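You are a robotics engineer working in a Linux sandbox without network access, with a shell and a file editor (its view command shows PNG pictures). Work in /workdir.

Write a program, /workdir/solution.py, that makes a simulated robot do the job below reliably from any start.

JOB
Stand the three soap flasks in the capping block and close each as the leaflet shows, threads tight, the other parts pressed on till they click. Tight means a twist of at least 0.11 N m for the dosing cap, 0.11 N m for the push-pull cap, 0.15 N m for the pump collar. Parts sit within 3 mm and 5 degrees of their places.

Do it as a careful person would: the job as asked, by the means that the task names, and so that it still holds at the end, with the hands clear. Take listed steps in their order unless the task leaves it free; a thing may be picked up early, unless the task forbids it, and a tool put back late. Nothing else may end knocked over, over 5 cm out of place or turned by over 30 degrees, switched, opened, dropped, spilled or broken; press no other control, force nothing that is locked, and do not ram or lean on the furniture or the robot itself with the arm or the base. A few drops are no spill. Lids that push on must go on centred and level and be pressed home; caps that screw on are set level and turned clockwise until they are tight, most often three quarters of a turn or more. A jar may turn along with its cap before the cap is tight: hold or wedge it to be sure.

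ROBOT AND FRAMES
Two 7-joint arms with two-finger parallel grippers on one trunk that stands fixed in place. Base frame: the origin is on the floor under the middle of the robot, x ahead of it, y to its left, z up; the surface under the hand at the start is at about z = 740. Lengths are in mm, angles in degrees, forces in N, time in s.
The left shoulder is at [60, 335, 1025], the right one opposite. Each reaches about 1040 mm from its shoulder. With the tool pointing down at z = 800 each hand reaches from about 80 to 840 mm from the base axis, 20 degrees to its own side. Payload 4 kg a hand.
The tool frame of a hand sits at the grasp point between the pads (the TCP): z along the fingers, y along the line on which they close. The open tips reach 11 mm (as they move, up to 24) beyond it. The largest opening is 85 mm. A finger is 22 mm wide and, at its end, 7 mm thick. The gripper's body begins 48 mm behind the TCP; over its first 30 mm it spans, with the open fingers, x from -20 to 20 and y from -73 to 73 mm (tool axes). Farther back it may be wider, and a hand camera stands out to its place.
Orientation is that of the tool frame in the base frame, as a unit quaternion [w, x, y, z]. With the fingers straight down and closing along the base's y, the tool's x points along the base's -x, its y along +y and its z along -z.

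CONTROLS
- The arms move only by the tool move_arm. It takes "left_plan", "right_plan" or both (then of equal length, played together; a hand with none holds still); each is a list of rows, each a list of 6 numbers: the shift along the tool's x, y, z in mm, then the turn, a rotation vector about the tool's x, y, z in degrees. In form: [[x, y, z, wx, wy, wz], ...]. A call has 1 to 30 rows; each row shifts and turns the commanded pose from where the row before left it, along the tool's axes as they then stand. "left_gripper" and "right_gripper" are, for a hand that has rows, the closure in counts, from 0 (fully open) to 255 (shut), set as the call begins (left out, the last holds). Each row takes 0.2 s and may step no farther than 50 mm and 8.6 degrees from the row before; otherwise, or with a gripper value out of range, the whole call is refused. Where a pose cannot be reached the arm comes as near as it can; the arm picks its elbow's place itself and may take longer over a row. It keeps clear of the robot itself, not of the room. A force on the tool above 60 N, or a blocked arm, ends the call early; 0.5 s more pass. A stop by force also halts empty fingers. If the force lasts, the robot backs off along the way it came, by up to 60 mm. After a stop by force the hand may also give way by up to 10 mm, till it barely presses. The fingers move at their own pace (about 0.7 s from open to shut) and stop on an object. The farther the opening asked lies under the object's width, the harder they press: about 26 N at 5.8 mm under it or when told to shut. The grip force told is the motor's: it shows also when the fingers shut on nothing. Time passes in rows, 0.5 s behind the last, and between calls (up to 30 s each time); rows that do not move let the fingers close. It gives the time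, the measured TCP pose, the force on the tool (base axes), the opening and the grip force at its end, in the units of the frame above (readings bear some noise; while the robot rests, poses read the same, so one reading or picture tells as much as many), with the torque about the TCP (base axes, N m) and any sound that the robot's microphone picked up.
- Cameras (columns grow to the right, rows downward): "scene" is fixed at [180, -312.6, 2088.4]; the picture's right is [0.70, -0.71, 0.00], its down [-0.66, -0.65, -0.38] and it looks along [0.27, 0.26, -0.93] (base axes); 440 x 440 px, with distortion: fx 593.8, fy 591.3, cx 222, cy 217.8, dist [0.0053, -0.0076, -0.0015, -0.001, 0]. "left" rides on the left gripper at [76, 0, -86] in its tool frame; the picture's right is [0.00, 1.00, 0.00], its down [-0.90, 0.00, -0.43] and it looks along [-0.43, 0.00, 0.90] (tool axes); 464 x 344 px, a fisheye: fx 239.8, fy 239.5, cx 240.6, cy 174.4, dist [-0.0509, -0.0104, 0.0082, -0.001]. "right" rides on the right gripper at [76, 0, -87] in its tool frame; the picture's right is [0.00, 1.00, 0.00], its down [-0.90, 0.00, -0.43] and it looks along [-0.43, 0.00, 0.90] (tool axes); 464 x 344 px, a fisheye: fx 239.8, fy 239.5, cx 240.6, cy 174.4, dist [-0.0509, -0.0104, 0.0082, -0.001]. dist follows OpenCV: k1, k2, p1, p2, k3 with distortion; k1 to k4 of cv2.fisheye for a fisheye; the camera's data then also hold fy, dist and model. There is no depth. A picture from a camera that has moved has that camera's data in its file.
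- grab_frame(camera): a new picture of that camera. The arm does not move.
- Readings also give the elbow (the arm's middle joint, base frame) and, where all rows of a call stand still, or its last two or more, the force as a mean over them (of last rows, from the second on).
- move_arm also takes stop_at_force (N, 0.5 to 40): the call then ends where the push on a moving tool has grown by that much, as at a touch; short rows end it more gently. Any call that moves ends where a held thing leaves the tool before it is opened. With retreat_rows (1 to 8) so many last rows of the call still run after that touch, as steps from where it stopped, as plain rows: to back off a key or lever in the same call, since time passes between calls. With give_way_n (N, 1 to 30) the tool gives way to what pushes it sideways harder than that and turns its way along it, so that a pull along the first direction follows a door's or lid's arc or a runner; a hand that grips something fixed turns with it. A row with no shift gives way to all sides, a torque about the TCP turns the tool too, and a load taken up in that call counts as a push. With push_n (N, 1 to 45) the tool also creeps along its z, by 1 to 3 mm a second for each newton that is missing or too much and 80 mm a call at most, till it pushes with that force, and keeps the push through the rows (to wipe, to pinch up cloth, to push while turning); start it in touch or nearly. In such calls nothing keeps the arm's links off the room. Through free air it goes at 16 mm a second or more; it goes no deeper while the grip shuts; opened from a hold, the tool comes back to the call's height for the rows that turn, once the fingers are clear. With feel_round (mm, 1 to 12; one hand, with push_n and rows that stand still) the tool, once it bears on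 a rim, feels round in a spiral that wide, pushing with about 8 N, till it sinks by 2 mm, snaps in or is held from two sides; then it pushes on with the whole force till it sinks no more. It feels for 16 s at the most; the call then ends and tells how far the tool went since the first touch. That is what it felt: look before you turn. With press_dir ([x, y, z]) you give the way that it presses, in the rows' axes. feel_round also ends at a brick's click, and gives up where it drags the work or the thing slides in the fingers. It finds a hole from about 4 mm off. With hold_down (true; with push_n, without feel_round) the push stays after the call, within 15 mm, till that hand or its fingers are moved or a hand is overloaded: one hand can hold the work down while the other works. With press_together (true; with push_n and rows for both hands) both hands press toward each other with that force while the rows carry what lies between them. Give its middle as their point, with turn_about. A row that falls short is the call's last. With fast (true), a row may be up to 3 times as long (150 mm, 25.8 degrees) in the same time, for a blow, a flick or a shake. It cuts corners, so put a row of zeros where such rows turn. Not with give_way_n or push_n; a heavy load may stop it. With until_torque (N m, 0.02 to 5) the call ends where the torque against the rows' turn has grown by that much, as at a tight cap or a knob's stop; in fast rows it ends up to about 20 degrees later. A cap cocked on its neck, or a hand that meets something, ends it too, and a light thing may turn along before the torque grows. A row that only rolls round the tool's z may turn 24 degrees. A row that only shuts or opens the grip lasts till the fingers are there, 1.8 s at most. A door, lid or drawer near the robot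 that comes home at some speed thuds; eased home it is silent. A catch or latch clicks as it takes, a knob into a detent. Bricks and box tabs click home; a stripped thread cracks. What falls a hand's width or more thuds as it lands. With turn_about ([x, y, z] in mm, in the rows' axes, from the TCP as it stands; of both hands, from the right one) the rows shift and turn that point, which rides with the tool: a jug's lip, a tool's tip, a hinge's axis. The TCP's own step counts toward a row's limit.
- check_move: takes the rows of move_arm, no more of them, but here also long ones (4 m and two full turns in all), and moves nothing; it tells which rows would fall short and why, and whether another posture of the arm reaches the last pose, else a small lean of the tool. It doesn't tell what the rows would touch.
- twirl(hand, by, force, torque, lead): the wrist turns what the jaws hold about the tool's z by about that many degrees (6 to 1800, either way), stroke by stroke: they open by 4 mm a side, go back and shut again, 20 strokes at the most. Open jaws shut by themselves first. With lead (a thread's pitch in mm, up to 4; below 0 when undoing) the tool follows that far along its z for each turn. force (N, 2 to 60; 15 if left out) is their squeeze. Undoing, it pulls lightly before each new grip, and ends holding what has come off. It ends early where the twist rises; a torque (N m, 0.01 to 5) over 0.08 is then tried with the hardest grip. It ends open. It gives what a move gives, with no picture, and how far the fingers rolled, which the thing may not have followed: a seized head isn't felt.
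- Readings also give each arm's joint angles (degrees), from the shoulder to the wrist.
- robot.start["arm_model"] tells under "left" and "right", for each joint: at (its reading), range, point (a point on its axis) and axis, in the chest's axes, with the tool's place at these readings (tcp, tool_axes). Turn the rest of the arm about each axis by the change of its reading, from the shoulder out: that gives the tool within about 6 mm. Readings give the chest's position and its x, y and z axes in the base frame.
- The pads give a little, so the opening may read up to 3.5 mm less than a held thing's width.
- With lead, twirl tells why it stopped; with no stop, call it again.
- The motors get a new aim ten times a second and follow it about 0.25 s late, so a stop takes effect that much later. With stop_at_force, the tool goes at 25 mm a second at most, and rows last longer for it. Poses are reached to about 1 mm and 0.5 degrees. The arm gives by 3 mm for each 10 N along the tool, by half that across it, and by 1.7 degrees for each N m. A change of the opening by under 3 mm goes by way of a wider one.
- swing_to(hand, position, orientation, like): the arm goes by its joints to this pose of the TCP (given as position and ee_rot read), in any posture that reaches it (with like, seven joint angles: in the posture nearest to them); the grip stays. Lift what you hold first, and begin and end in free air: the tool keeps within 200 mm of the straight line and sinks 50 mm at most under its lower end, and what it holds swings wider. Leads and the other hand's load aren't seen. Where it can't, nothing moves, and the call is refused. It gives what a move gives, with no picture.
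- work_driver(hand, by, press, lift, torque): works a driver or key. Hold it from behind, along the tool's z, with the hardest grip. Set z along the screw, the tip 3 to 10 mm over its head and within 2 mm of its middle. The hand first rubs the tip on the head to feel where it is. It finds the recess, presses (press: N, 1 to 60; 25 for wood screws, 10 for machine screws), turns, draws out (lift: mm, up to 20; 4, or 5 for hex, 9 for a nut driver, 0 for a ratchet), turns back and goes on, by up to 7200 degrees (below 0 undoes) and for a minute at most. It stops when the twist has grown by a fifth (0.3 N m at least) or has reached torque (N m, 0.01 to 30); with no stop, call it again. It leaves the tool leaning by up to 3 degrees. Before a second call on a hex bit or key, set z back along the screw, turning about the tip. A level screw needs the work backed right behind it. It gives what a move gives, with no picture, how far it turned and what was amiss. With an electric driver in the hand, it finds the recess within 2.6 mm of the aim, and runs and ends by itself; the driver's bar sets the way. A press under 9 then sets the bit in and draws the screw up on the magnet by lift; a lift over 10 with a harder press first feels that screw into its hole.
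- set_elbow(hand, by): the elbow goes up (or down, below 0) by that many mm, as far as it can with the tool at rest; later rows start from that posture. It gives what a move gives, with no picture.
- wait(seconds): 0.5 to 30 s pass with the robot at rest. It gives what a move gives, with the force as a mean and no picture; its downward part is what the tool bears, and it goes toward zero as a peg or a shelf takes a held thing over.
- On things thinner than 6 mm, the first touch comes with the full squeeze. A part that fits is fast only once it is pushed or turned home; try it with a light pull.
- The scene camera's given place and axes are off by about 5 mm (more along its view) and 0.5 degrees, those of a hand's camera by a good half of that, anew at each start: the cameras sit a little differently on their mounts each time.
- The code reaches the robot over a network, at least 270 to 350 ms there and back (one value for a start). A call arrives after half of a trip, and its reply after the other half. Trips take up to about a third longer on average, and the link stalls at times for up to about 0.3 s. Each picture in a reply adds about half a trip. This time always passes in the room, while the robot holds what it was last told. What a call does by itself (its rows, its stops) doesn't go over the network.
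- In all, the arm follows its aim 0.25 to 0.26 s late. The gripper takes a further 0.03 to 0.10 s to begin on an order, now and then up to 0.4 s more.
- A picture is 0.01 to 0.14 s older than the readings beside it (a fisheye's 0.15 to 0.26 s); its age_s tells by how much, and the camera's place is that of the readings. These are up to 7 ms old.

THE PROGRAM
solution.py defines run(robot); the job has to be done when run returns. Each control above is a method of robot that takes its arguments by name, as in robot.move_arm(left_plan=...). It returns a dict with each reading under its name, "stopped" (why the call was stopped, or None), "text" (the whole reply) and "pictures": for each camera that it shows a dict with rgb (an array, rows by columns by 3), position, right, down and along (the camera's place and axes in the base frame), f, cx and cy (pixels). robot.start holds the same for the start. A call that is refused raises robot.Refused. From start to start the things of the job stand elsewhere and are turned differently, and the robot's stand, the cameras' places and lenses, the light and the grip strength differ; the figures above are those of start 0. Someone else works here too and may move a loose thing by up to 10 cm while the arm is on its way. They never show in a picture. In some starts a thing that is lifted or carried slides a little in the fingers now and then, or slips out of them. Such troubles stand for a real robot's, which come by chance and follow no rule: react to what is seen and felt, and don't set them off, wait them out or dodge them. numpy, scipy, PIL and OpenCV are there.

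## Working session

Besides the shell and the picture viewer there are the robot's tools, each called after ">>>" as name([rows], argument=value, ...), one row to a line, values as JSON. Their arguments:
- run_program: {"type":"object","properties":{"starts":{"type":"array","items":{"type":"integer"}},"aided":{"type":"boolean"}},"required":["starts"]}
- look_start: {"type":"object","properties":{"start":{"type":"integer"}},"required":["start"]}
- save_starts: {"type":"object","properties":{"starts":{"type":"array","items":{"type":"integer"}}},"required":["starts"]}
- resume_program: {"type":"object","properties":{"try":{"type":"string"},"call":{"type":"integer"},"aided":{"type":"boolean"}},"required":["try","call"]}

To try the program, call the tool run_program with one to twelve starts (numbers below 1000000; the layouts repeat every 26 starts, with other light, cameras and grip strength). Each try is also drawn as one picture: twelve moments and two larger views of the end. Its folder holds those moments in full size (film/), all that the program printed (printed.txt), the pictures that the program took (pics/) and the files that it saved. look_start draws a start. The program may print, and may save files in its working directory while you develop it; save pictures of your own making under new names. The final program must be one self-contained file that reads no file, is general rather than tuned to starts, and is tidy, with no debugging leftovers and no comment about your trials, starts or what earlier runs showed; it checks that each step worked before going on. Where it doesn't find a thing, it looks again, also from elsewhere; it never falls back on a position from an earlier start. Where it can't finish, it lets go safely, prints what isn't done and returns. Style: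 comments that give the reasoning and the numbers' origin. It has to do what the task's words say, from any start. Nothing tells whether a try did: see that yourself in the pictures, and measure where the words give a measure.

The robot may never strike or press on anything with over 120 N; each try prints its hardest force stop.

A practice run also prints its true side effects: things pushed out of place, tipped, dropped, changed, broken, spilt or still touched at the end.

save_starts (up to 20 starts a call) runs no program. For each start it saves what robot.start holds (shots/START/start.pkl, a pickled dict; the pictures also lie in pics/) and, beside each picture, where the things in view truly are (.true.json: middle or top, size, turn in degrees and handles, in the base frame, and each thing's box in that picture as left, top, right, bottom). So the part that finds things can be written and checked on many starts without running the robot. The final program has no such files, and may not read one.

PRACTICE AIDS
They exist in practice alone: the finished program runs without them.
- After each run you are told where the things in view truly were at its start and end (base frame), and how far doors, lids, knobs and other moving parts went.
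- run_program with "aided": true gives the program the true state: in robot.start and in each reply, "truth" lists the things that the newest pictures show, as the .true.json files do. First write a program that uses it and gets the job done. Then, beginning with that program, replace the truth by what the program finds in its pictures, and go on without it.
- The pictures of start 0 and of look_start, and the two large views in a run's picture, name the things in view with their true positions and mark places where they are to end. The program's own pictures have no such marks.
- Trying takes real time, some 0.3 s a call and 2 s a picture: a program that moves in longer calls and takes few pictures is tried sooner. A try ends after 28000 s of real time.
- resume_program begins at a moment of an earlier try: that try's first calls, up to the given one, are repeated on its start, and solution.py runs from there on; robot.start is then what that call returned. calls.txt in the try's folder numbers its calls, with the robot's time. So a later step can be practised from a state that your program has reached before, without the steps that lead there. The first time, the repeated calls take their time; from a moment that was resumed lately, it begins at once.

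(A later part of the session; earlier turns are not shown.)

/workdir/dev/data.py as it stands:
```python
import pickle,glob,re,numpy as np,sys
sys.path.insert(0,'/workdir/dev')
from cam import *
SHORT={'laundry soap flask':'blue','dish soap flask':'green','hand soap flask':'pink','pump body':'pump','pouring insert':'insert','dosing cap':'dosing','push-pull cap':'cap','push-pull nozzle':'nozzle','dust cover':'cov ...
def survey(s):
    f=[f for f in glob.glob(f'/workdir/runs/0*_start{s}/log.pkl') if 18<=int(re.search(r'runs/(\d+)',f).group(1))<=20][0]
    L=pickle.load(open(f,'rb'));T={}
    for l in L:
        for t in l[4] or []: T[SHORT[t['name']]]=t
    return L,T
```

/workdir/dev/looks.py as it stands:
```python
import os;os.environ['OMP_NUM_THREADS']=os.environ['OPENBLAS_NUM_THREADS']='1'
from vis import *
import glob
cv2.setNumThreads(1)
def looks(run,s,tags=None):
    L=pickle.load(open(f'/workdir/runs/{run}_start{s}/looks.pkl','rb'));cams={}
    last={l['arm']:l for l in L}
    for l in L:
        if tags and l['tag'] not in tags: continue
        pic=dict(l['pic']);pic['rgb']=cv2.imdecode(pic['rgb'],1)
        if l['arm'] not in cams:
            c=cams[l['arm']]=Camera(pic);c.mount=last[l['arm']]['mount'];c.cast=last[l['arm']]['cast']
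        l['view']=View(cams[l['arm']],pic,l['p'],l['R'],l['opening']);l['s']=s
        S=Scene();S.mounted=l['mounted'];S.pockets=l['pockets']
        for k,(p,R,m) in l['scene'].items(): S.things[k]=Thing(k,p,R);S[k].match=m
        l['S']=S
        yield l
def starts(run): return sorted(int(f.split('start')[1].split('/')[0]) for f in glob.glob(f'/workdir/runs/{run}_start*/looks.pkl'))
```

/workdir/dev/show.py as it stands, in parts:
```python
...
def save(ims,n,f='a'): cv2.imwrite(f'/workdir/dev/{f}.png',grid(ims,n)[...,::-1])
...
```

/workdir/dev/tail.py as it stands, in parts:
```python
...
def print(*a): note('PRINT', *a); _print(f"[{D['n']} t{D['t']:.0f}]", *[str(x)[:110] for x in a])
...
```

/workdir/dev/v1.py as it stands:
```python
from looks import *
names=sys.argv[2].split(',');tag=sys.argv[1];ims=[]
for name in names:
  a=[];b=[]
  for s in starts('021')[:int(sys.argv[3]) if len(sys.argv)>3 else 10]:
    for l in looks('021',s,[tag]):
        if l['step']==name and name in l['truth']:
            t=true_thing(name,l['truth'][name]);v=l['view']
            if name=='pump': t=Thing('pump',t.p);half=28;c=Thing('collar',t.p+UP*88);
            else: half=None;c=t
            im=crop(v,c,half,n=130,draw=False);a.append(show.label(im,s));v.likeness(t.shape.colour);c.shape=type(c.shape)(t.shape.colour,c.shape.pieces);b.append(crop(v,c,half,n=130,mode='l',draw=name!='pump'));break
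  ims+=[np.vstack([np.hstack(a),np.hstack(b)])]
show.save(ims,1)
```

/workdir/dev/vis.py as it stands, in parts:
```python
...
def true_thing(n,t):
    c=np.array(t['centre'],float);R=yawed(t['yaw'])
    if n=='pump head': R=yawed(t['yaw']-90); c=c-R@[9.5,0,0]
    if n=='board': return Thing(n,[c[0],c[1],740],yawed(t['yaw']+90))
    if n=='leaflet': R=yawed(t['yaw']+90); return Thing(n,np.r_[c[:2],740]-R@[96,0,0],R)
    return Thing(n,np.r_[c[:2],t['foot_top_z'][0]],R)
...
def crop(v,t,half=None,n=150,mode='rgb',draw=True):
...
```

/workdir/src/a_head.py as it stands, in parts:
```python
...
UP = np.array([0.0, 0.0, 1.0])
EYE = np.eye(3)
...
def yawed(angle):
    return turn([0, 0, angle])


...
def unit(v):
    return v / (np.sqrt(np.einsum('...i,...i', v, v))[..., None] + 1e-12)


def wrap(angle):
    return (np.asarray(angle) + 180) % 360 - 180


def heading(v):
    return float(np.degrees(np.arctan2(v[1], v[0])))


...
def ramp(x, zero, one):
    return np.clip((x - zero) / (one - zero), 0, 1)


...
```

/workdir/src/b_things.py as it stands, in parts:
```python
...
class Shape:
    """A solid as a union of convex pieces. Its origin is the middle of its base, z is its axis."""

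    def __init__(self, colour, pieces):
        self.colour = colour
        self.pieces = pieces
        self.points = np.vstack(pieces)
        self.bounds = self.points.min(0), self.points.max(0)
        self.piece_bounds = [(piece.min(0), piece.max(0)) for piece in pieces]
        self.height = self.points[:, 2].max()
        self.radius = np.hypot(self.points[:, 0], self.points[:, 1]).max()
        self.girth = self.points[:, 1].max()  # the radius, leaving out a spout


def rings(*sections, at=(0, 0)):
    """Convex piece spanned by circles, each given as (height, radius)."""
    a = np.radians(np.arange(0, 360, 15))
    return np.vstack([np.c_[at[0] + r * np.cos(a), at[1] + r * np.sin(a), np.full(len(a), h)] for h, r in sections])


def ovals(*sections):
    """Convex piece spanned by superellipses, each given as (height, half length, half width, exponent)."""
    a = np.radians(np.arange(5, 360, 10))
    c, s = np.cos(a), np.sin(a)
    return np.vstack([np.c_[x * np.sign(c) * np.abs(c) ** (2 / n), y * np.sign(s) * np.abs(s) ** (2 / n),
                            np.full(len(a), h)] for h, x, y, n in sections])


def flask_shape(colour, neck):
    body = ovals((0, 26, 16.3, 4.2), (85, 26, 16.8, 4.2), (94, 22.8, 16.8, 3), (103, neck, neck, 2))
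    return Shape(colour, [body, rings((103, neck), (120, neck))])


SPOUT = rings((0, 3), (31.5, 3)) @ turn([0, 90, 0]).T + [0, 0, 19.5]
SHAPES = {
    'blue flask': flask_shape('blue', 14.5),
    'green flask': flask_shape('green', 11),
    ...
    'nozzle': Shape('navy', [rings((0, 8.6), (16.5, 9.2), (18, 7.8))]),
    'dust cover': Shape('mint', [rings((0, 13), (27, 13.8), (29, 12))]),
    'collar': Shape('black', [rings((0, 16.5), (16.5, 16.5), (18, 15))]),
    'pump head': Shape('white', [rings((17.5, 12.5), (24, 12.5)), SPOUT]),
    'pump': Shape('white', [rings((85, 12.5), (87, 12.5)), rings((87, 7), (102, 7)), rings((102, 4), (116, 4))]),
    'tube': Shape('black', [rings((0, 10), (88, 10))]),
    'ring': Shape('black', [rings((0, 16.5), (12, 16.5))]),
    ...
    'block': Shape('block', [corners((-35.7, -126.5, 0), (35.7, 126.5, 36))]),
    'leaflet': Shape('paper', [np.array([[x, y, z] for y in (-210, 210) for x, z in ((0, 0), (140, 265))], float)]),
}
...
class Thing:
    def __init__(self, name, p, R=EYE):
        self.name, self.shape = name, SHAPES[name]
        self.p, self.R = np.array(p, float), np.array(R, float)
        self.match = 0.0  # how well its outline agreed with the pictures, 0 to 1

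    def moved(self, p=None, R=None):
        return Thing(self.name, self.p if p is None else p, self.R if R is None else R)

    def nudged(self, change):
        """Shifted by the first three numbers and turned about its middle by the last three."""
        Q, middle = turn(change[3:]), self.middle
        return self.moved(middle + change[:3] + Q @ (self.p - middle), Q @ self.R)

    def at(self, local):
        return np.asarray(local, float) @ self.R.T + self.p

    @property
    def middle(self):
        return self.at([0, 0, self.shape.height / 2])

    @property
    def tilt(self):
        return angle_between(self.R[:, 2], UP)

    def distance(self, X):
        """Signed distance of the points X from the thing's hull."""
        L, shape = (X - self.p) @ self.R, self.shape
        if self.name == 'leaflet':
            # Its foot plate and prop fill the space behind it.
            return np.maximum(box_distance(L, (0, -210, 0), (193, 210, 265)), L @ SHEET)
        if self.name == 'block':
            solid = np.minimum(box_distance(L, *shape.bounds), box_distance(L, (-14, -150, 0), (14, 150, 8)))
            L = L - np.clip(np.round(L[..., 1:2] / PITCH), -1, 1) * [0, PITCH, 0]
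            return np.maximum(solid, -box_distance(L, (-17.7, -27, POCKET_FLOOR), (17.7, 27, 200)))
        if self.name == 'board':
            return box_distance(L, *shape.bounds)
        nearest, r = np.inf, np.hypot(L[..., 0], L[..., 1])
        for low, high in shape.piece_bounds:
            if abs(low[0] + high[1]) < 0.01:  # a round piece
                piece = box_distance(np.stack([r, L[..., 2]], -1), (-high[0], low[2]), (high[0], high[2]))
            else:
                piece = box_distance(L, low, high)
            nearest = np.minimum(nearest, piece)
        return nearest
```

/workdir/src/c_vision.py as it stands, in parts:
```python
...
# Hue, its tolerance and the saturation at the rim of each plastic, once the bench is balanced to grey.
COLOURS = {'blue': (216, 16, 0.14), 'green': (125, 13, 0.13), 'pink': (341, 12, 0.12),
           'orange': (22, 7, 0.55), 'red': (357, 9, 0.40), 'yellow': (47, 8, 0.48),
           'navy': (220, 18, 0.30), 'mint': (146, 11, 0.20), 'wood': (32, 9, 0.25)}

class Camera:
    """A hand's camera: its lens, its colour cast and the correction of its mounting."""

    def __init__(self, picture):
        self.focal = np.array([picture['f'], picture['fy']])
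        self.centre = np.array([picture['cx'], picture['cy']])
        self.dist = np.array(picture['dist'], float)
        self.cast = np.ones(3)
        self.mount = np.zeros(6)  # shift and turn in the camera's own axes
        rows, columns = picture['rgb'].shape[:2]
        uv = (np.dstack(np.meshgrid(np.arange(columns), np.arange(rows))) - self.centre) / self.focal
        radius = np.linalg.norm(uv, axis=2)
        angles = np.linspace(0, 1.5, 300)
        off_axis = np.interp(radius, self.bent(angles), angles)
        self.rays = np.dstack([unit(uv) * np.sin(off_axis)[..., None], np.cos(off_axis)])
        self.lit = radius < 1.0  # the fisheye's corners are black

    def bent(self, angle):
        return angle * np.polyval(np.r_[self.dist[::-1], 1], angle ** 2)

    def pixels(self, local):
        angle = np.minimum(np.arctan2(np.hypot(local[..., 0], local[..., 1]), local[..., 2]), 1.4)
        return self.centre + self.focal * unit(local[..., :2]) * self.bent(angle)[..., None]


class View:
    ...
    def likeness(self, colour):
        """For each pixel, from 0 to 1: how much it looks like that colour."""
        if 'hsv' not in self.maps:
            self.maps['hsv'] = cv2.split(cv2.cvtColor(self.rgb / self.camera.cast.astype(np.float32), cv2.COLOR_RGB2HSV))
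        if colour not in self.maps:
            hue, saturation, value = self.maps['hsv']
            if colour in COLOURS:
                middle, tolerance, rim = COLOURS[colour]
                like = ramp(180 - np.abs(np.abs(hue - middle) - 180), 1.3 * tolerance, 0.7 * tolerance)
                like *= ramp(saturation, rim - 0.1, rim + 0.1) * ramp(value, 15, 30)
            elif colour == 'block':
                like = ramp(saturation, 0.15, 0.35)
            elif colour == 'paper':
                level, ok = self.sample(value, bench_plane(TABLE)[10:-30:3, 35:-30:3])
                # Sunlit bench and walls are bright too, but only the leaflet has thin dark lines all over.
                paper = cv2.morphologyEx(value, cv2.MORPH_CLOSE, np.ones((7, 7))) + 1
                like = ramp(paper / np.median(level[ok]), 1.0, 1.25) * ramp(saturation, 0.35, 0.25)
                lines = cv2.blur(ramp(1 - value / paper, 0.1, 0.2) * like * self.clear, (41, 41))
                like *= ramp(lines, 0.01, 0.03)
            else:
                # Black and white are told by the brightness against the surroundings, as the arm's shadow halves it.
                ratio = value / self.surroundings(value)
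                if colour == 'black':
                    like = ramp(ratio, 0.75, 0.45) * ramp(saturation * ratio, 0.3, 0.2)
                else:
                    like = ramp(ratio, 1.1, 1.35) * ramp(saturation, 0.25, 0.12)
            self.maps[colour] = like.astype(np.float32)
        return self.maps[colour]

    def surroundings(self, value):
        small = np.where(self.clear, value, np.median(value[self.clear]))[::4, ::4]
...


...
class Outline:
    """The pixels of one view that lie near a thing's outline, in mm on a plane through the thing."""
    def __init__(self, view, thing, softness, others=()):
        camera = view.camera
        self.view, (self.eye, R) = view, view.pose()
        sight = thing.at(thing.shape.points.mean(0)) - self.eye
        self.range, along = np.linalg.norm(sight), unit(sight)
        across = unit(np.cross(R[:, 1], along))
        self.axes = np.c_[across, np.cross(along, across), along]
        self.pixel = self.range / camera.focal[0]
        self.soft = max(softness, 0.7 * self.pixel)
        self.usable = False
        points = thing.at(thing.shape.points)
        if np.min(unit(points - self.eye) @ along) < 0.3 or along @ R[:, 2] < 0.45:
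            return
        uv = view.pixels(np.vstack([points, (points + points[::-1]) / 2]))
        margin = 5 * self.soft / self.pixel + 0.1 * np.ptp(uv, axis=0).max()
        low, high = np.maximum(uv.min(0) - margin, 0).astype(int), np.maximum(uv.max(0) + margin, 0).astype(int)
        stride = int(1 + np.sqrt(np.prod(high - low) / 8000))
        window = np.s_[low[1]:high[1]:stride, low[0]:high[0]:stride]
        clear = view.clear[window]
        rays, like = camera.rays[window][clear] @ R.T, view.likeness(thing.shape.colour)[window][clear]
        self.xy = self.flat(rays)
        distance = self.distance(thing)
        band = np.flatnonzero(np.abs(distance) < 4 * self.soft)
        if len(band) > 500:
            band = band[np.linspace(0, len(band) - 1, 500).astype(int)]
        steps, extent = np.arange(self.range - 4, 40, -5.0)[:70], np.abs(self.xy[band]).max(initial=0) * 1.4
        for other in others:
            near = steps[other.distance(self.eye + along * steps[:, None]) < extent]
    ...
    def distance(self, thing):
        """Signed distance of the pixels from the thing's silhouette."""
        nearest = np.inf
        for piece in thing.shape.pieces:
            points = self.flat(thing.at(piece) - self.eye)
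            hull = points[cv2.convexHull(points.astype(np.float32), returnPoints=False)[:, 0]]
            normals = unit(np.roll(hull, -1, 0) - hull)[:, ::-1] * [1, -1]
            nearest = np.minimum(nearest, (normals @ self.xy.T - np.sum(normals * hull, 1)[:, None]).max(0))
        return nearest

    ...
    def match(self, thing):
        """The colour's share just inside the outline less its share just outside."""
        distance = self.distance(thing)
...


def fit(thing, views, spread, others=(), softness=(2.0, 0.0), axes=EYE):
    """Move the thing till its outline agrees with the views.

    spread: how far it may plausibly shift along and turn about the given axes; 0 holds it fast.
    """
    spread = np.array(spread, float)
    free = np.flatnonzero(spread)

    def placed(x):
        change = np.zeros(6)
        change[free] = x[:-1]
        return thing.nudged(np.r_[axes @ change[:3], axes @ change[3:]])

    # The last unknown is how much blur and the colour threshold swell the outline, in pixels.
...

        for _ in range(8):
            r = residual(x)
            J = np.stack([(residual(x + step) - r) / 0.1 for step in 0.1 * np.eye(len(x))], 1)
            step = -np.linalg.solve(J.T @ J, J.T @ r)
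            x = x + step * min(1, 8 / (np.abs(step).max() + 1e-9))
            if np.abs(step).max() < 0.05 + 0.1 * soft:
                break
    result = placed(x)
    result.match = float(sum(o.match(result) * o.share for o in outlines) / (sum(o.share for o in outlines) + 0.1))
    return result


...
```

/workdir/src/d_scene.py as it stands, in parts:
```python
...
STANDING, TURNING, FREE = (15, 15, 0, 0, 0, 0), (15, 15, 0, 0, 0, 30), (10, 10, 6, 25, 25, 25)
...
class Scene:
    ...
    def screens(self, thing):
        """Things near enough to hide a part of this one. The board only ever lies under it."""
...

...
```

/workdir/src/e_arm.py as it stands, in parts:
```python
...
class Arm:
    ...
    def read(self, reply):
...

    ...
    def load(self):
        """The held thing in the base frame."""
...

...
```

View /workdir/dev/a.png

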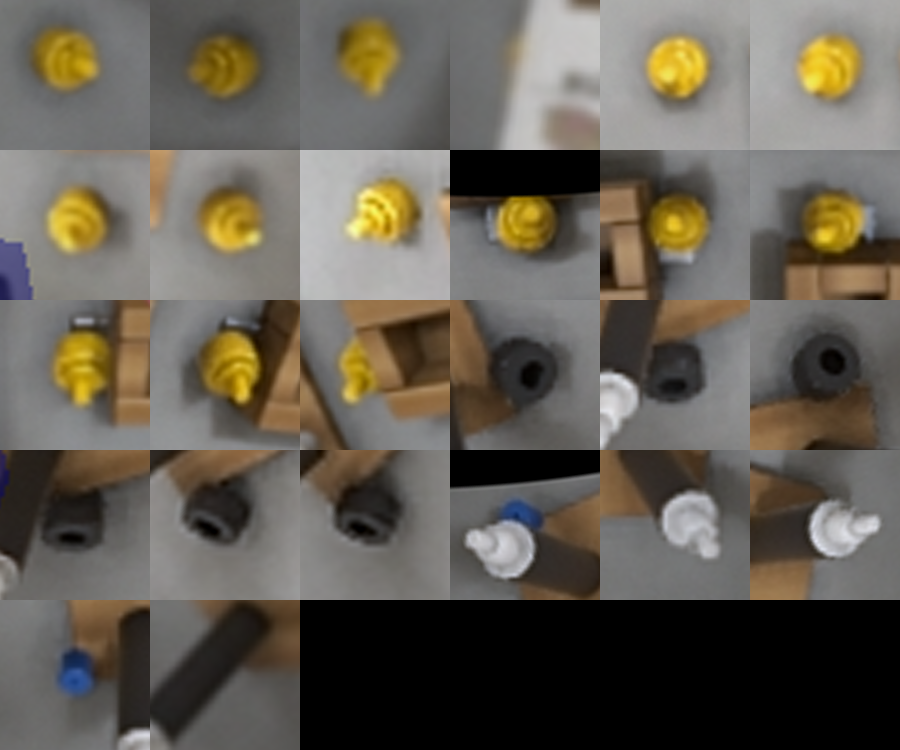

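```bash
cd /workdir/dev && cat > o.py <<'EOF'
from looks import *
ims=[]
for l in looks('021',8,['close_ups','pick']):
    t=l['truth'].get('pump head')
    if t and t['tilt']>30 and l['tag']=='close_ups':
        print(t);ims.append(crop(l['view'],Thing('nozzle',np.array(t['centre'])-UP*9),35,n=210,draw=False))
for l in looks('021',16,['close_ups','pick','check_load']):
    t=l['truth'].get('pink flask')
    if t and t['tilt']>30 and len(ims)<6 and l['n']>360 and (l['tag']=='close_ups' or l['n']<370):
        print(t);ims.append(crop(l['view'],Thing('nozzle',np.array(t['centre'])-UP*9),110,n=210,draw=False))
show.save(ims,6)
print(pickle.load(open('truth.pkl','rb'))[0]['pump'])
EOF
python o.py | cut -c1-260
```

```text
{'name': 'pump head', 'centre': [712.0, -86.0, 748.0], 'size': [26.0, 45.0, 24.0], 'yaw': 106.0, 'tilt': 73, 'foot_top_z': [726.0, 770.0]}
{'name': 'pump head', 'centre': [712.0, -86.0, 748.0], 'size': [26.0, 45.0, 24.0], 'yaw': 106.0, 'tilt': 73, 'foot_top_z': [726.0, 770.0]}
{'name': 'pump head', 'centre': [712.0, -86.0, 748.0], 'size': [26.0, 45.0, 24.0], 'yaw': 106.0, 'tilt': 73, 'foot_top_z': [726.0, 770.0]}
{'name': 'hand soap flask', 'centre': [408.0, -30.0, 757.0], 'size': [52.0, 34.0, 120.0], 'yaw': 77.0, 'tilt': 90, 'foot_top_z': [740.0, 774.0]}
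{'name': 'hand soap flask', 'centre': [408.0, -30.0, 757.0], 'size': [52.0, 34.0, 120.0], 'yaw': 77.0, 'tilt': 90, 'foot_top_z': [740.0, 774.0]}
{'name': 'pump body', 'centre': [701.0, -259.0, 811.0], 'size': [25.0, 25.0, 116.0], 'yaw': -90.0, 'tilt': 0, 'foot_top_z': [753.0, 869.0]}
```

View /workdir/dev/a.png

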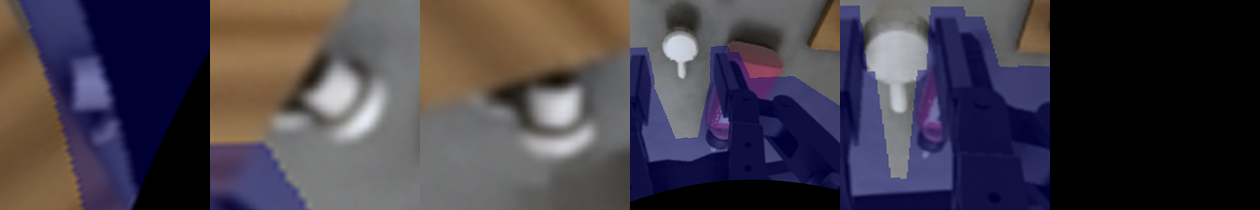

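```bash
cd /workdir && cp -r src dev/src_021 && python - <<'EOF'
import re
p='src/b_things.py';s=open(p).read()
s=s.replace('''    def __init__(self, colour, pieces):
        self.colour = colour
        self.pieces = pieces
        self.points = np.vstack(pieces)
        self.bounds = self.points.min(0), self.points.max(0)
        self.piece_bounds = [(piece.min(0), piece.max(0)) for piece in pieces]
''','''    def __init__(self, colour, pieces, under=()):
        self.colour = colour
        self.upper = pieces  # while it stands, the pieces under these are in their shade or in a holder
        self.pieces = [*pieces, *under]
        self.points = np.vstack(self.pieces)
        self.bounds = self.points.min(0), self.points.max(0)
        self.piece_bounds = [(piece.min(0), piece.max(0)) for piece in self.pieces]
''')
s=s.replace('''    'pump head': Shape('white', [rings((17.5, 12.5), (24, 12.5)), SPOUT]),
    'pump': Shape('white', [rings((85, 12.5), (87, 12.5)), rings((87, 7), (102, 7)), rings((102, 4), (116, 4))]),
''','''    'pump head': Shape('white', [rings((17.5, 12.5), (24, 12.5)), SPOUT], [rings((0, 7.3), (17.5, 7.3))]),
    'pump': Shape('white', [rings((85, 12.5), (87, 12.5)), rings((87, 7), (102, 7)), rings((102, 4), (116, 4))],
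                  [rings((0, 2.5), (55, 2.5)), rings((55, 7), (85, 7))]),
''')
s=s.replace('''[np.array([[x, y, z] for y in (-210, 210) for x, z in ((0, 0), (140, 265))], float)]''','''[np.array([[x, y, z] for y in (-210, 210) for x, z in ((6, 0), (146, 265))], float)]''')
s=s.replace('''SHAPES = {
''','''BORE = rings((18, 7.5))  # the hole in the collar's top
SHAPES = {
''')
s=s.replace('''    def distance(self, X):
        """Signed distance of the points X from the thing's hull."""''','''    @property
    def bottom(self):
        return self.at(self.shape.points)[:, 2].min()

    @property
    def top(self):
        return self.at(self.shape.points)[:, 2].max()

    def resting(self, floor):
        return self.moved(self.p + UP * (floor - self.bottom))

    def appearance(self, sight):
        """The colour and the pieces by which it is known when seen along this direction."""
        if self.tilt > 45:
            return self.shape.colour, self.shape.pieces
        if self.name == 'collar' and sight @ self.R[:, 2] < -0.8:
            return 'bore', [BORE]  # from above its glossy top is as grey as the bench
        return self.shape.colour, self.shape.upper

    def distance(self, X):
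        """Signed distance of the points X from the thing's hull."""''')
open(p,'w').write(s)
p='src/c_vision.py';s=open(p).read()
s=s.replace('''        sight = thing.at(thing.shape.points.mean(0)) - self.eye
''','''        colour, self.pieces = thing.appearance(unit(thing.middle - self.eye))
        points = thing.at(np.vstack(self.pieces))
        sight = points.mean(0) - self.eye
''')
s=s.replace('''        points = thing.at(thing.shape.points)
        if np.min(unit''','''        if np.min(unit''')
s=s.replace('view.likeness(thing.shape.colour)[window][clear]','view.likeness(colour)[window][clear]')
s=s.replace('for piece in thing.shape.pieces:\n            points = self.flat','for piece in self.pieces:\n            points = self.flat')
s=s.replace('''def fit(thing, views, spread, others=(), softness=(2.0, 0.0), axes=EYE):
    """Move the thing till its outline agrees with the views.

    spread: how far it may plausibly shift along and turn about the given axes; 0 holds it fast.
    """''','''def fit(thing, views, spread, others=(), softness=(2.0, 0.0), floor=None):
    """Move the thing till its outline agrees with the views.

    spread: how far it may plausibly shift along and turn about the base's axes; 0 holds it fast.
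    floor: the height that it has to rest on.
    """''')
s=s.replace('''        return thing.nudged(np.r_[axes @ change[:3], axes @ change[3:]])
''','''        return thing.nudged(change) if floor is None else thing.nudged(change).resting(floor)
''')
s=s.replace('''            elif colour == 'paper':''','''            elif colour == 'bore':
                like = ramp(value / (cv2.morphologyEx(value, cv2.MORPH_CLOSE, np.ones((31, 31))) + 1), 0.7, 0.4)
            elif colour == 'white' and WHITE:
                white = np.where(self.clear, (self.rgb / self.camera.cast).min(2), 255).astype(np.float32)
                like = WHITE(self, white, saturation, value)
            elif colour == 'paper':''')
s=s.replace("class Camera:","WHITE = None\nclass Camera:")
open(p,'w').write(s)
EOF
cat > dev/ev2.py <<'EOF'
from looks import *
import vis
G=vis.__dict__
def opening(w,k): return cv2.morphologyEx(cv2.blur(w,(3,3)),cv2.MORPH_OPEN,np.ones((k,k)))+1
VAR={'old':None,
 'minmed':lambda v,w,s,val: ramp(w/v.surroundings(w),1.1,1.35)*ramp(s,.25,.12),
 'open55':lambda v,w,s,val: ramp(w/opening(w,55),1.2,1.6)*ramp(s,.25,.12),
 'open55b':lambda v,w,s,val: ramp(w/opening(w,55),1.15,1.4)*ramp(s,.25,.12),
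 'open55c':lambda v,w,s,val: ramp(w/opening(w,55),1.3,1.9)*ramp(s,.25,.12),
}
def one(s):
    out=[]
    for l in looks('021',s,['pick','mount']):
        n=l['step'];t=l['truth'].get(n)
        if not t or t['tilt']>3: continue
        g=true_thing(n,t);S=l['S'];v=l['view']
        if np.linalg.norm(g.p-S[n].p)>8: continue
        for k,f in (VAR.items() if SHAPES[n].colour=='white' else [('old',None)]):
            G['WHITE']=f;v.maps.pop('white',0)
            was=S[n].moved(S[n].p+[1.5,-1.5,0],yawed(3)@S[n].R);r=fit(was,[v],TURNING,S.screens(was),(3,1.5,0))
            y=float(wrap(heading(r.R[:,0])-heading(g.R[:,0])));y=(y+90)%180-90 if 'flask' in n else y if n=='pump head' else 0
            far=was.moved(was.p+[28,28,0]);far=fit(far,[v],TURNING,S.screens(far),(3,1.5,0))
            out.append((l['tag'],n,k,s,np.linalg.norm((r.p-g.p)[:2]),y,r.match,far.match if np.linalg.norm(far.p-g.p)>8 else 0,*((r.p-g.p)@v.hand_R)[:2]))
    return out
if __name__=='__main__':
    from multiprocessing import Pool
    A=sum(Pool(2).map(one,starts('021')),[])
    for key in sorted({a[:3] for a in A}):
        B=np.array([a[3:] for a in A if a[:3]==key]);print(f'{key[0]:5} {key[1]:13} {key[2]:7} n{len(B)} err {B[:,1].mean():.1f} max {B[:,1].max():.1f}(s{B[B[:,1].argmax(),0]:.0f}) toolxy {B[:,5].mean():.1f} {B[:,6].mean():.1f} yaw sd {np.sqrt((B[:,2]**2).mean()):.1f} max {np.abs(B[:,2]).max():.0f} match min {B[:,3].min():.2f} mean {B[:,3].mean():.2f} absent {B[:,4].max():.2f}')
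EOF
cd dev && time python ev2.py
```

```text
mount blue flask    old     n12 err 1.1 max 2.3(s16) toolxy -0.3 0.8 yaw sd 1.3 max 2 match min 0.51 mean 0.57 absent 0.00
mount collar        old     n12 err 6.2 max 14.6(s8) toolxy 5.3 1.0 yaw sd 0.0 max 0 match min 0.00 mean 0.07 absent 0.17
mount dosing cap    old     n12 err 1.1 max 3.1(s15) toolxy 0.5 0.3 yaw sd 0.0 max 0 match min 0.30 mean 0.66 absent 0.34
mount dust cover    old     n12 err 1.2 max 2.9(s2) toolxy -0.8 0.0 yaw sd 0.0 max 0 match min 0.17 mean 0.45 absent 0.00
mount green flask   old     n12 err 1.8 max 3.6(s12) toolxy -1.5 0.6 yaw sd 0.6 max 1 match min 0.18 mean 0.25 absent 0.64
mount insert        old     n12 err 1.0 max 2.0(s19) toolxy 0.4 0.5 yaw sd 0.0 max 0 match min 0.23 mean 0.56 absent 0.00
mount nozzle        old     n12 err 0.9 max 1.7(s16) toolxy -0.2 0.5 yaw sd 0.0 max 0 match min 0.13 mean 0.52 absent 0.41
mount pink flask    old     n12 err 2.1 max 3.8(s11) toolxy -1.6 0.6 yaw sd 0.9 max 2 match min 0.34 mean 0.44 absent 0.52
mount pump          minmed  n12 err 4.0 max 17.4(s15) toolxy -3.1 -0.2 yaw sd 0.0 max 0 match min 0.07 mean 0.43 absent 0.15
mount pump          old     n12 err 1.3 max 2.5(s8) toolxy -0.6 -0.1 yaw sd 0.0 max 0 match min 0.35 mean 0.45 absent 0.16
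mount pump          open55  n12 err 0.9 max 2.1(s8) toolxy 0.2 0.2 yaw sd 0.0 max 0 match min 0.54 mean 0.62 absent 0.28
mount pump          open55b n12 err 0.9 max 1.9(s8) toolxy 0.2 0.3 yaw sd 0.0 max 0 match min 0.49 mean 0.71 absent 0.27
mount pump          open55c n12 err 1.0 max 2.3(s8) toolxy 0.3 0.0 yaw sd 0.0 max 0 match min 0.29 mean 0.46 absent 0.28
mount pump head     minmed  n10 err 1.3 max 2.1(s2) toolxy 0.7 0.4 yaw sd 0.7 max 1 match min 0.54 mean 0.68 absent 0.26
mount pump head     old     n10 err 1.2 max 2.1(s2) toolxy 0.1 0.4 yaw sd 0.5 max 1 match min 0.50 mean 0.68 absent 0.29
mount pump head     open55  n10 err 2.0 max 5.0(s5) toolxy 1.1 0.4 yaw sd 10.3 max 32 match min 0.09 mean 0.52 absent 0.17
mount pump head     open55b n10 err 2.0 max 4.2(s5) toolxy 1.1 0.5 yaw sd 9.0 max 28 match min 0.08 mean 0.58 absent 0.09
mount pump head     open55c n10 err 2.3 max 5.2(s5) toolxy 1.0 0.2 yaw sd 10.8 max 34 match min 0.08 mean 0.35 absent 0.14
mount push-pull cap old     n12 err 1.4 max 2.0(s11) toolxy 0.8 0.4 yaw sd 0.0 max 0 match min 0.34 mean 0.69 absent 0.00
pick  blue flask    old     n12 err 1.0 max 1.9(s15) toolxy 0.4 0.6 yaw sd 1.2 max 2 match min 0.60 mean 0.68 absent 0.00
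pick  collar        old     n13 err 1.0 max 1.7(s15) toolxy 0.4 0.4 yaw sd 0.0 max 0 match min 0.67 mean 0.86 absent 0.12
pick  dosing cap    old     n16 err 1.0 max 2.9(s0) toolxy 0.2 0.4 yaw sd 0.0 max 0 match min 0.22 mean 0.75 absent 0.00
pick  dust cover    old     n13 err 1.2 max 3.5(s6) toolxy -0.7 0.2 yaw sd 0.0 max 0 match min 0.21 mean 0.42 absent 0.00
pick  green flask   old     n15 err 1.4 max 4.7(s0) toolxy -0.1 0.4 yaw sd 1.1 max 2 match min 0.28 mean 0.47 absent 0.52
pick  insert        old     n13 err 1.1 max 2.4(s5) toolxy 0.9 0.1 yaw sd 0.0 max 0 match min 0.28 mean 0.65 absent 0.00
pick  nozzle        old     n14 err 0.8 max 1.8(s11) toolxy -0.2 0.5 yaw sd 0.0 max 0 match min 0.56 mean 0.78 absent 0.00
pick  pink flask    old     n13 err 1.5 max 5.7(s2) toolxy 0.7 0.3 yaw sd 0.7 max 1 match min 0.40 mean 0.62 absent 0.39
pick  pump          minmed  n13 err 0.8 max 1.9(s6) toolxy -0.4 0.2 yaw sd 0.0 max 0 match min 0.55 mean 0.68 absent 0.00
pick  pump          old     n13 err 2.0 max 3.2(s6) toolxy -1.7 0.2 yaw sd 0.0 max 0 match min 0.23 mean 0.34 absent 0.00
pick  pump          open55  n13 err 0.8 max 1.8(s8) toolxy 0.3 0.4 yaw sd 0.0 max 0 match min 0.72 mean 0.82 absent 0.33
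pick  pump          open55b n13 err 0.8 max 1.7(s8) toolxy 0.4 0.4 yaw sd 0.0 max 0 match min 0.76 mean 0.86 absent 0.33
pick  pump          open55c n13 err 0.7 max 2.1(s8) toolxy 0.0 0.3 yaw sd 0.0 max 0 match min 0.60 mean 0.71 absent 0.34
pick  pump head     minmed  n19 err 1.0 max 2.6(s11) toolxy 0.1 0.2 yaw sd 1.1 max 4 match min 0.34 mean 0.66 absent 0.20
pick  pump head     old     n19 err 1.1 max 3.3(s11) toolxy -0.2 0.1 yaw sd 1.4 max 5 match min 0.18 mean 0.58 absent 0.54
pick  pump head     open55  n19 err 1.6 max 13.5(s19) toolxy 0.8 0.0 yaw sd 2.7 max 11 match min 0.20 mean 0.60 absent 0.28
pick  pump head     open55b n19 err 1.6 max 13.2(s19) toolxy 1.0 0.0 yaw sd 2.9 max 12 match min 0.17 mean 0.64 absent 0.32
pick  pump head     open55c n19 err 1.4 max 7.1(s19) toolxy 0.3 0.2 yaw sd 1.8 max 5 match min 0.16 mean 0.49 absent 0.25
pick  push-pull cap old     n14 err 0.9 max 1.9(s7) toolxy 0.1 0.4 yaw sd 0.0 max 0 match min 0.27 mean 0.61 absent 0.18
real	0m53.763s
user	1m37.791s
sys	0m1.052s
```

```bash
cd /workdir/dev && python v1.py pick "green flask,pink flask,dust cover,insert" 10
```

```text
(no output)
```

View /workdir/dev/a.png

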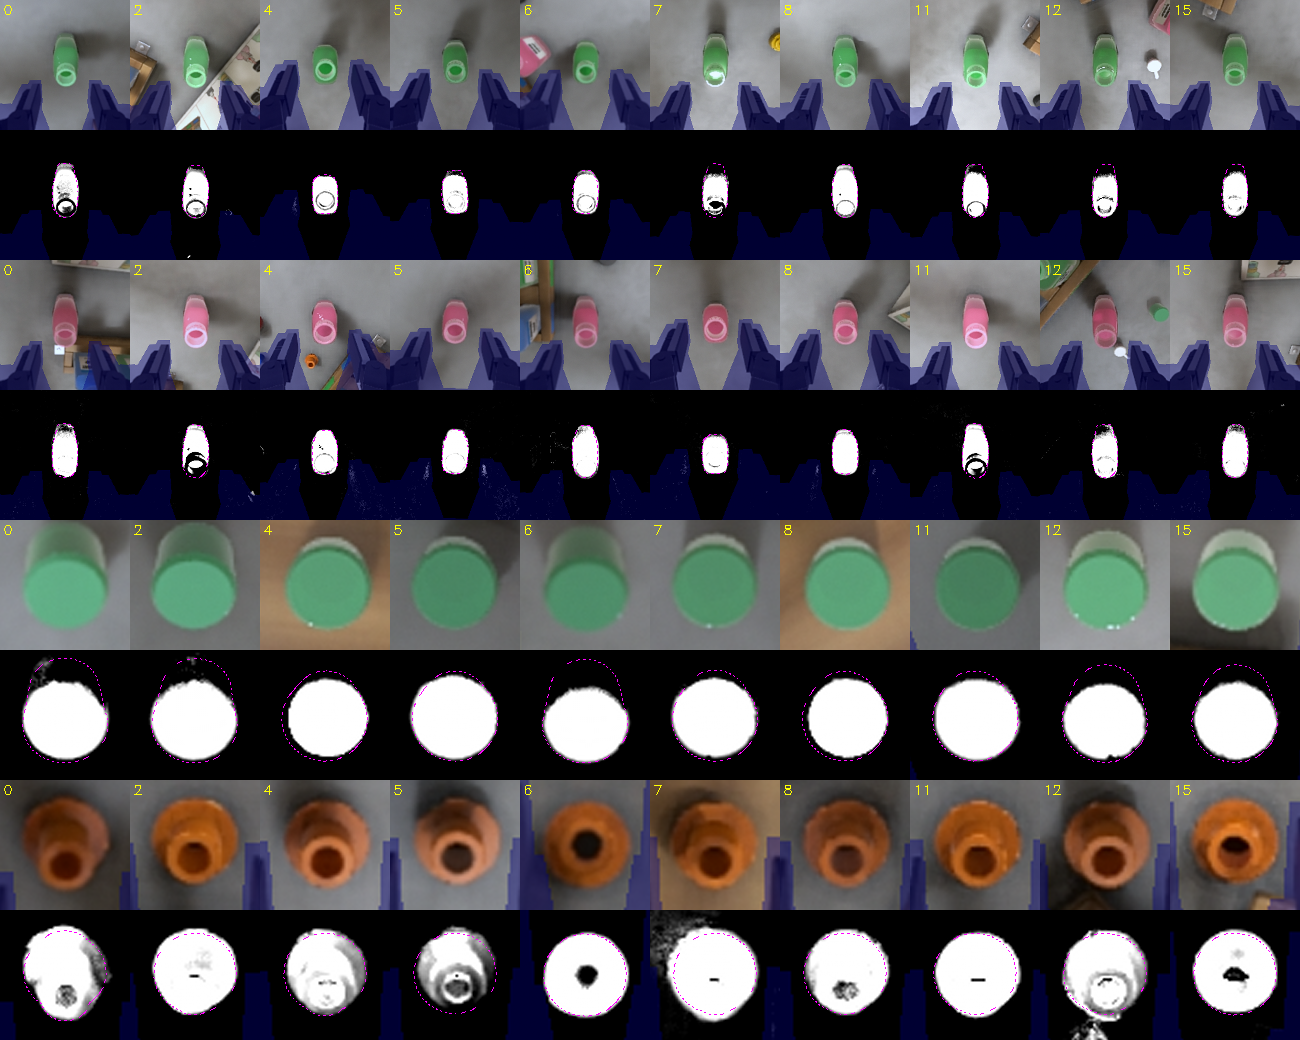

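```bash
cd /workdir && python - <<'EOF'
p='src/b_things.py';s=open(p).read()
s=s.replace('''    body = ovals((0, 26, 16.3, 4.2), (85, 26, 16.8, 4.2), (94, 22.8, 16.8, 3), (103, neck, neck, 2))
    return Shape(colour, [body, rings((103, neck), (120, neck))])
''','''    body = ovals((10, 26, 16.3, 4.2), (85, 26, 16.8, 4.2), (94, 22.8, 16.8, 3), (103, neck, neck, 2))
    return Shape(colour, [body, rings((103, neck), (120, neck))], [ovals((0, 26, 16.3, 4.2), (10, 26, 16.3, 4.2))])
''')
s=s.replace("""Shape('mint', [rings((0, 13), (27, 13.8), (29, 12))]),""","""Shape('mint', [rings((17, 13.3), (27, 13.3), (29, 12))], [rings((0, 13.8), (17, 13.8))]),""")
s=s.replace("# while it stands, the pieces under these are in their shade or in a holder","# while it stands, the pieces under these are shaded, clear or in a holder")
open(p,'w').write(s)
p='src/c_vision.py';s=open(p).read()
s=s.replace("'pink': (341, 12, 0.12)","'pink': (334, 19, 0.12)").replace("'orange': (22, 7, 0.55)","'orange': (21, 7, 0.50)")
s=s.replace('''    result = placed(x)
    result.match = float(sum(o.match(result) * o.share for o in outlines) / (sum(o.share for o in outlines) + 0.1))
    return result
''','''    return judged(placed(x), views, others)


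def judged(thing, views, others=(), soft=1.2):
    """The thing with its match filled in. The shapes are true to about a millimetre, hence the softness."""
    outlines = [o for o in (Outline(view, thing, soft, others) for view in views) if o.usable]
    thing.match = float(sum(o.match(thing) * o.share for o in outlines) / (sum(o.share for o in outlines) + 0.1))
    return thing
''')
open(p,'w').write(s)
p='dev/ev2.py';s=open(p).read()
a=s.index("VAR={");b=s.index("def one")
s=s[:a]+'''def mix(a,b):
    return lambda v,w,s,val: ramp(w/np.minimum(v.surroundings(val),v.surroundings(w)*a),1.1,b)*ramp(s,.25,.12)
VAR={'old':None,
 'minmed':lambda v,w,s,val: ramp(w/v.surroundings(w),1.1,1.35)*ramp(s,.25,.12),
 'mix1':mix(1.2,1.35),'geo':lambda v,w,s,val: ramp(w/np.sqrt(v.surroundings(w)*v.surroundings(val)),1.05,1.3)*ramp(s,.25,.12),
}
'''+s[b:]
open(p,'w').write(s)
EOF
cd dev && time python ev2.py
```

```text
mount blue flask    old     n12 err 1.1 max 2.4(s16) toolxy -0.3 0.7 yaw sd 1.2 max 2 match min 0.70 mean 0.74 absent 0.00
mount collar        old     n12 err 6.2 max 14.6(s8) toolxy 5.3 1.0 yaw sd 0.0 max 0 match min 0.00 mean 0.15 absent 0.46
mount dosing cap    old     n12 err 1.1 max 3.1(s15) toolxy 0.5 0.3 yaw sd 0.0 max 0 match min 0.57 mean 0.83 absent 0.21
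mount dust cover    old     n12 err 0.8 max 1.8(s19) toolxy -0.2 0.1 yaw sd 0.0 max 0 match min 0.77 mean 0.85 absent 0.00
mount green flask   old     n12 err 1.9 max 3.9(s12) toolxy -1.6 0.6 yaw sd 0.8 max 2 match min 0.44 mean 0.52 absent 0.41
mount insert        old     n12 err 0.9 max 1.8(s19) toolxy 0.3 0.5 yaw sd 0.0 max 0 match min 0.69 mean 0.80 absent 0.01
mount nozzle        old     n12 err 0.9 max 1.7(s16) toolxy -0.2 0.5 yaw sd 0.0 max 0 match min 0.43 mean 0.79 absent 0.69
mount pink flask    old     n12 err 2.3 max 4.0(s11) toolxy -1.9 0.7 yaw sd 1.3 max 3 match min 0.56 mean 0.66 absent 0.00
mount pump          geo     n12 err 2.0 max 7.9(s15) toolxy -1.2 -0.1 yaw sd 0.0 max 0 match min 0.12 mean 0.59 absent 0.19
mount pump          minmed  n12 err 4.0 max 17.4(s15) toolxy -3.1 -0.2 yaw sd 0.0 max 0 match min 0.04 mean 0.55 absent 0.19
mount pump          mix1    n12 err 1.2 max 2.6(s8) toolxy -0.3 -0.2 yaw sd 0.0 max 0 match min 0.51 mean 0.61 absent 0.19
mount pump          old     n12 err 1.3 max 2.5(s8) toolxy -0.6 -0.1 yaw sd 0.0 max 0 match min 0.54 mean 0.61 absent 0.18
mount pump head     geo     n10 err 1.2 max 2.0(s2) toolxy 0.5 0.4 yaw sd 0.5 max 1 match min 0.76 mean 0.83 absent 0.41
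mount pump head     minmed  n10 err 1.3 max 2.1(s2) toolxy 0.7 0.4 yaw sd 0.7 max 1 match min 0.75 mean 0.82 absent 0.41
mount pump head     mix1    n10 err 1.3 max 2.2(s11) toolxy 0.3 0.4 yaw sd 0.6 max 1 match min 0.71 mean 0.83 absent 0.37
mount pump head     old     n10 err 1.2 max 2.1(s2) toolxy 0.1 0.4 yaw sd 0.5 max 1 match min 0.74 mean 0.83 absent 0.37
mount push-pull cap old     n12 err 1.4 max 2.0(s11) toolxy 0.8 0.4 yaw sd 0.0 max 0 match min 0.60 mean 0.82 absent 0.00
pick  blue flask    old     n12 err 1.1 max 2.2(s5) toolxy 0.7 0.6 yaw sd 1.1 max 2 match min 0.75 mean 0.82 absent 0.00
pick  collar        old     n13 err 1.0 max 1.7(s15) toolxy 0.4 0.4 yaw sd 0.0 max 0 match min 0.76 mean 0.89 absent 0.34
pick  dosing cap    old     n16 err 1.0 max 2.9(s0) toolxy 0.2 0.4 yaw sd 0.0 max 0 match min 0.42 mean 0.85 absent 0.00
pick  dust cover    old     n13 err 0.8 max 2.0(s6) toolxy -0.3 0.2 yaw sd 0.0 max 0 match min 0.76 mean 0.85 absent 0.00
pick  green flask   old     n15 err 1.5 max 4.8(s0) toolxy -0.0 0.4 yaw sd 1.2 max 2 match min 0.49 mean 0.64 absent 0.46
pick  insert        old     n13 err 1.0 max 2.2(s5) toolxy 0.8 0.2 yaw sd 0.0 max 0 match min 0.67 mean 0.83 absent 0.00
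pick  nozzle        old     n14 err 0.8 max 1.8(s11) toolxy -0.2 0.5 yaw sd 0.0 max 0 match min 0.80 mean 0.89 absent 0.00
pick  pink flask    old     n13 err 1.4 max 4.2(s2) toolxy 0.5 0.3 yaw sd 0.7 max 1 match min 0.66 mean 0.78 absent 0.03
pick  pump          geo     n13 err 1.1 max 2.4(s6) toolxy -0.7 0.2 yaw sd 0.0 max 0 match min 0.60 mean 0.67 absent 0.00
pick  pump          minmed  n13 err 0.8 max 1.9(s6) toolxy -0.4 0.2 yaw sd 0.0 max 0 match min 0.68 mean 0.74 absent 0.00
pick  pump          mix1    n13 err 1.2 max 2.6(s6) toolxy -0.8 0.1 yaw sd 0.0 max 0 match min 0.56 mean 0.64 absent 0.00
pick  pump          old     n13 err 2.0 max 3.2(s6) toolxy -1.7 0.2 yaw sd 0.0 max 0 match min 0.39 mean 0.49 absent 0.00
pick  pump head     geo     n19 err 1.0 max 2.7(s11) toolxy 0.0 0.2 yaw sd 1.1 max 4 match min 0.59 mean 0.80 absent 0.29
pick  pump head     minmed  n19 err 1.0 max 2.6(s11) toolxy 0.1 0.2 yaw sd 1.1 max 4 match min 0.57 mean 0.81 absent 0.20
pick  pump head     mix1    n19 err 1.1 max 3.1(s11) toolxy -0.1 0.1 yaw sd 2.0 max 7 match min 0.43 mean 0.78 absent 0.21
pick  pump head     old     n19 err 1.1 max 3.3(s11) toolxy -0.2 0.1 yaw sd 1.4 max 5 match min 0.49 mean 0.77 absent 0.25
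pick  push-pull cap old     n14 err 0.9 max 1.9(s7) toolxy 0.1 0.4 yaw sd 0.0 max 0 match min 0.54 mean 0.78 absent 0.00
real	0m51.282s
user	1m34.265s
sys	0m0.877s
```

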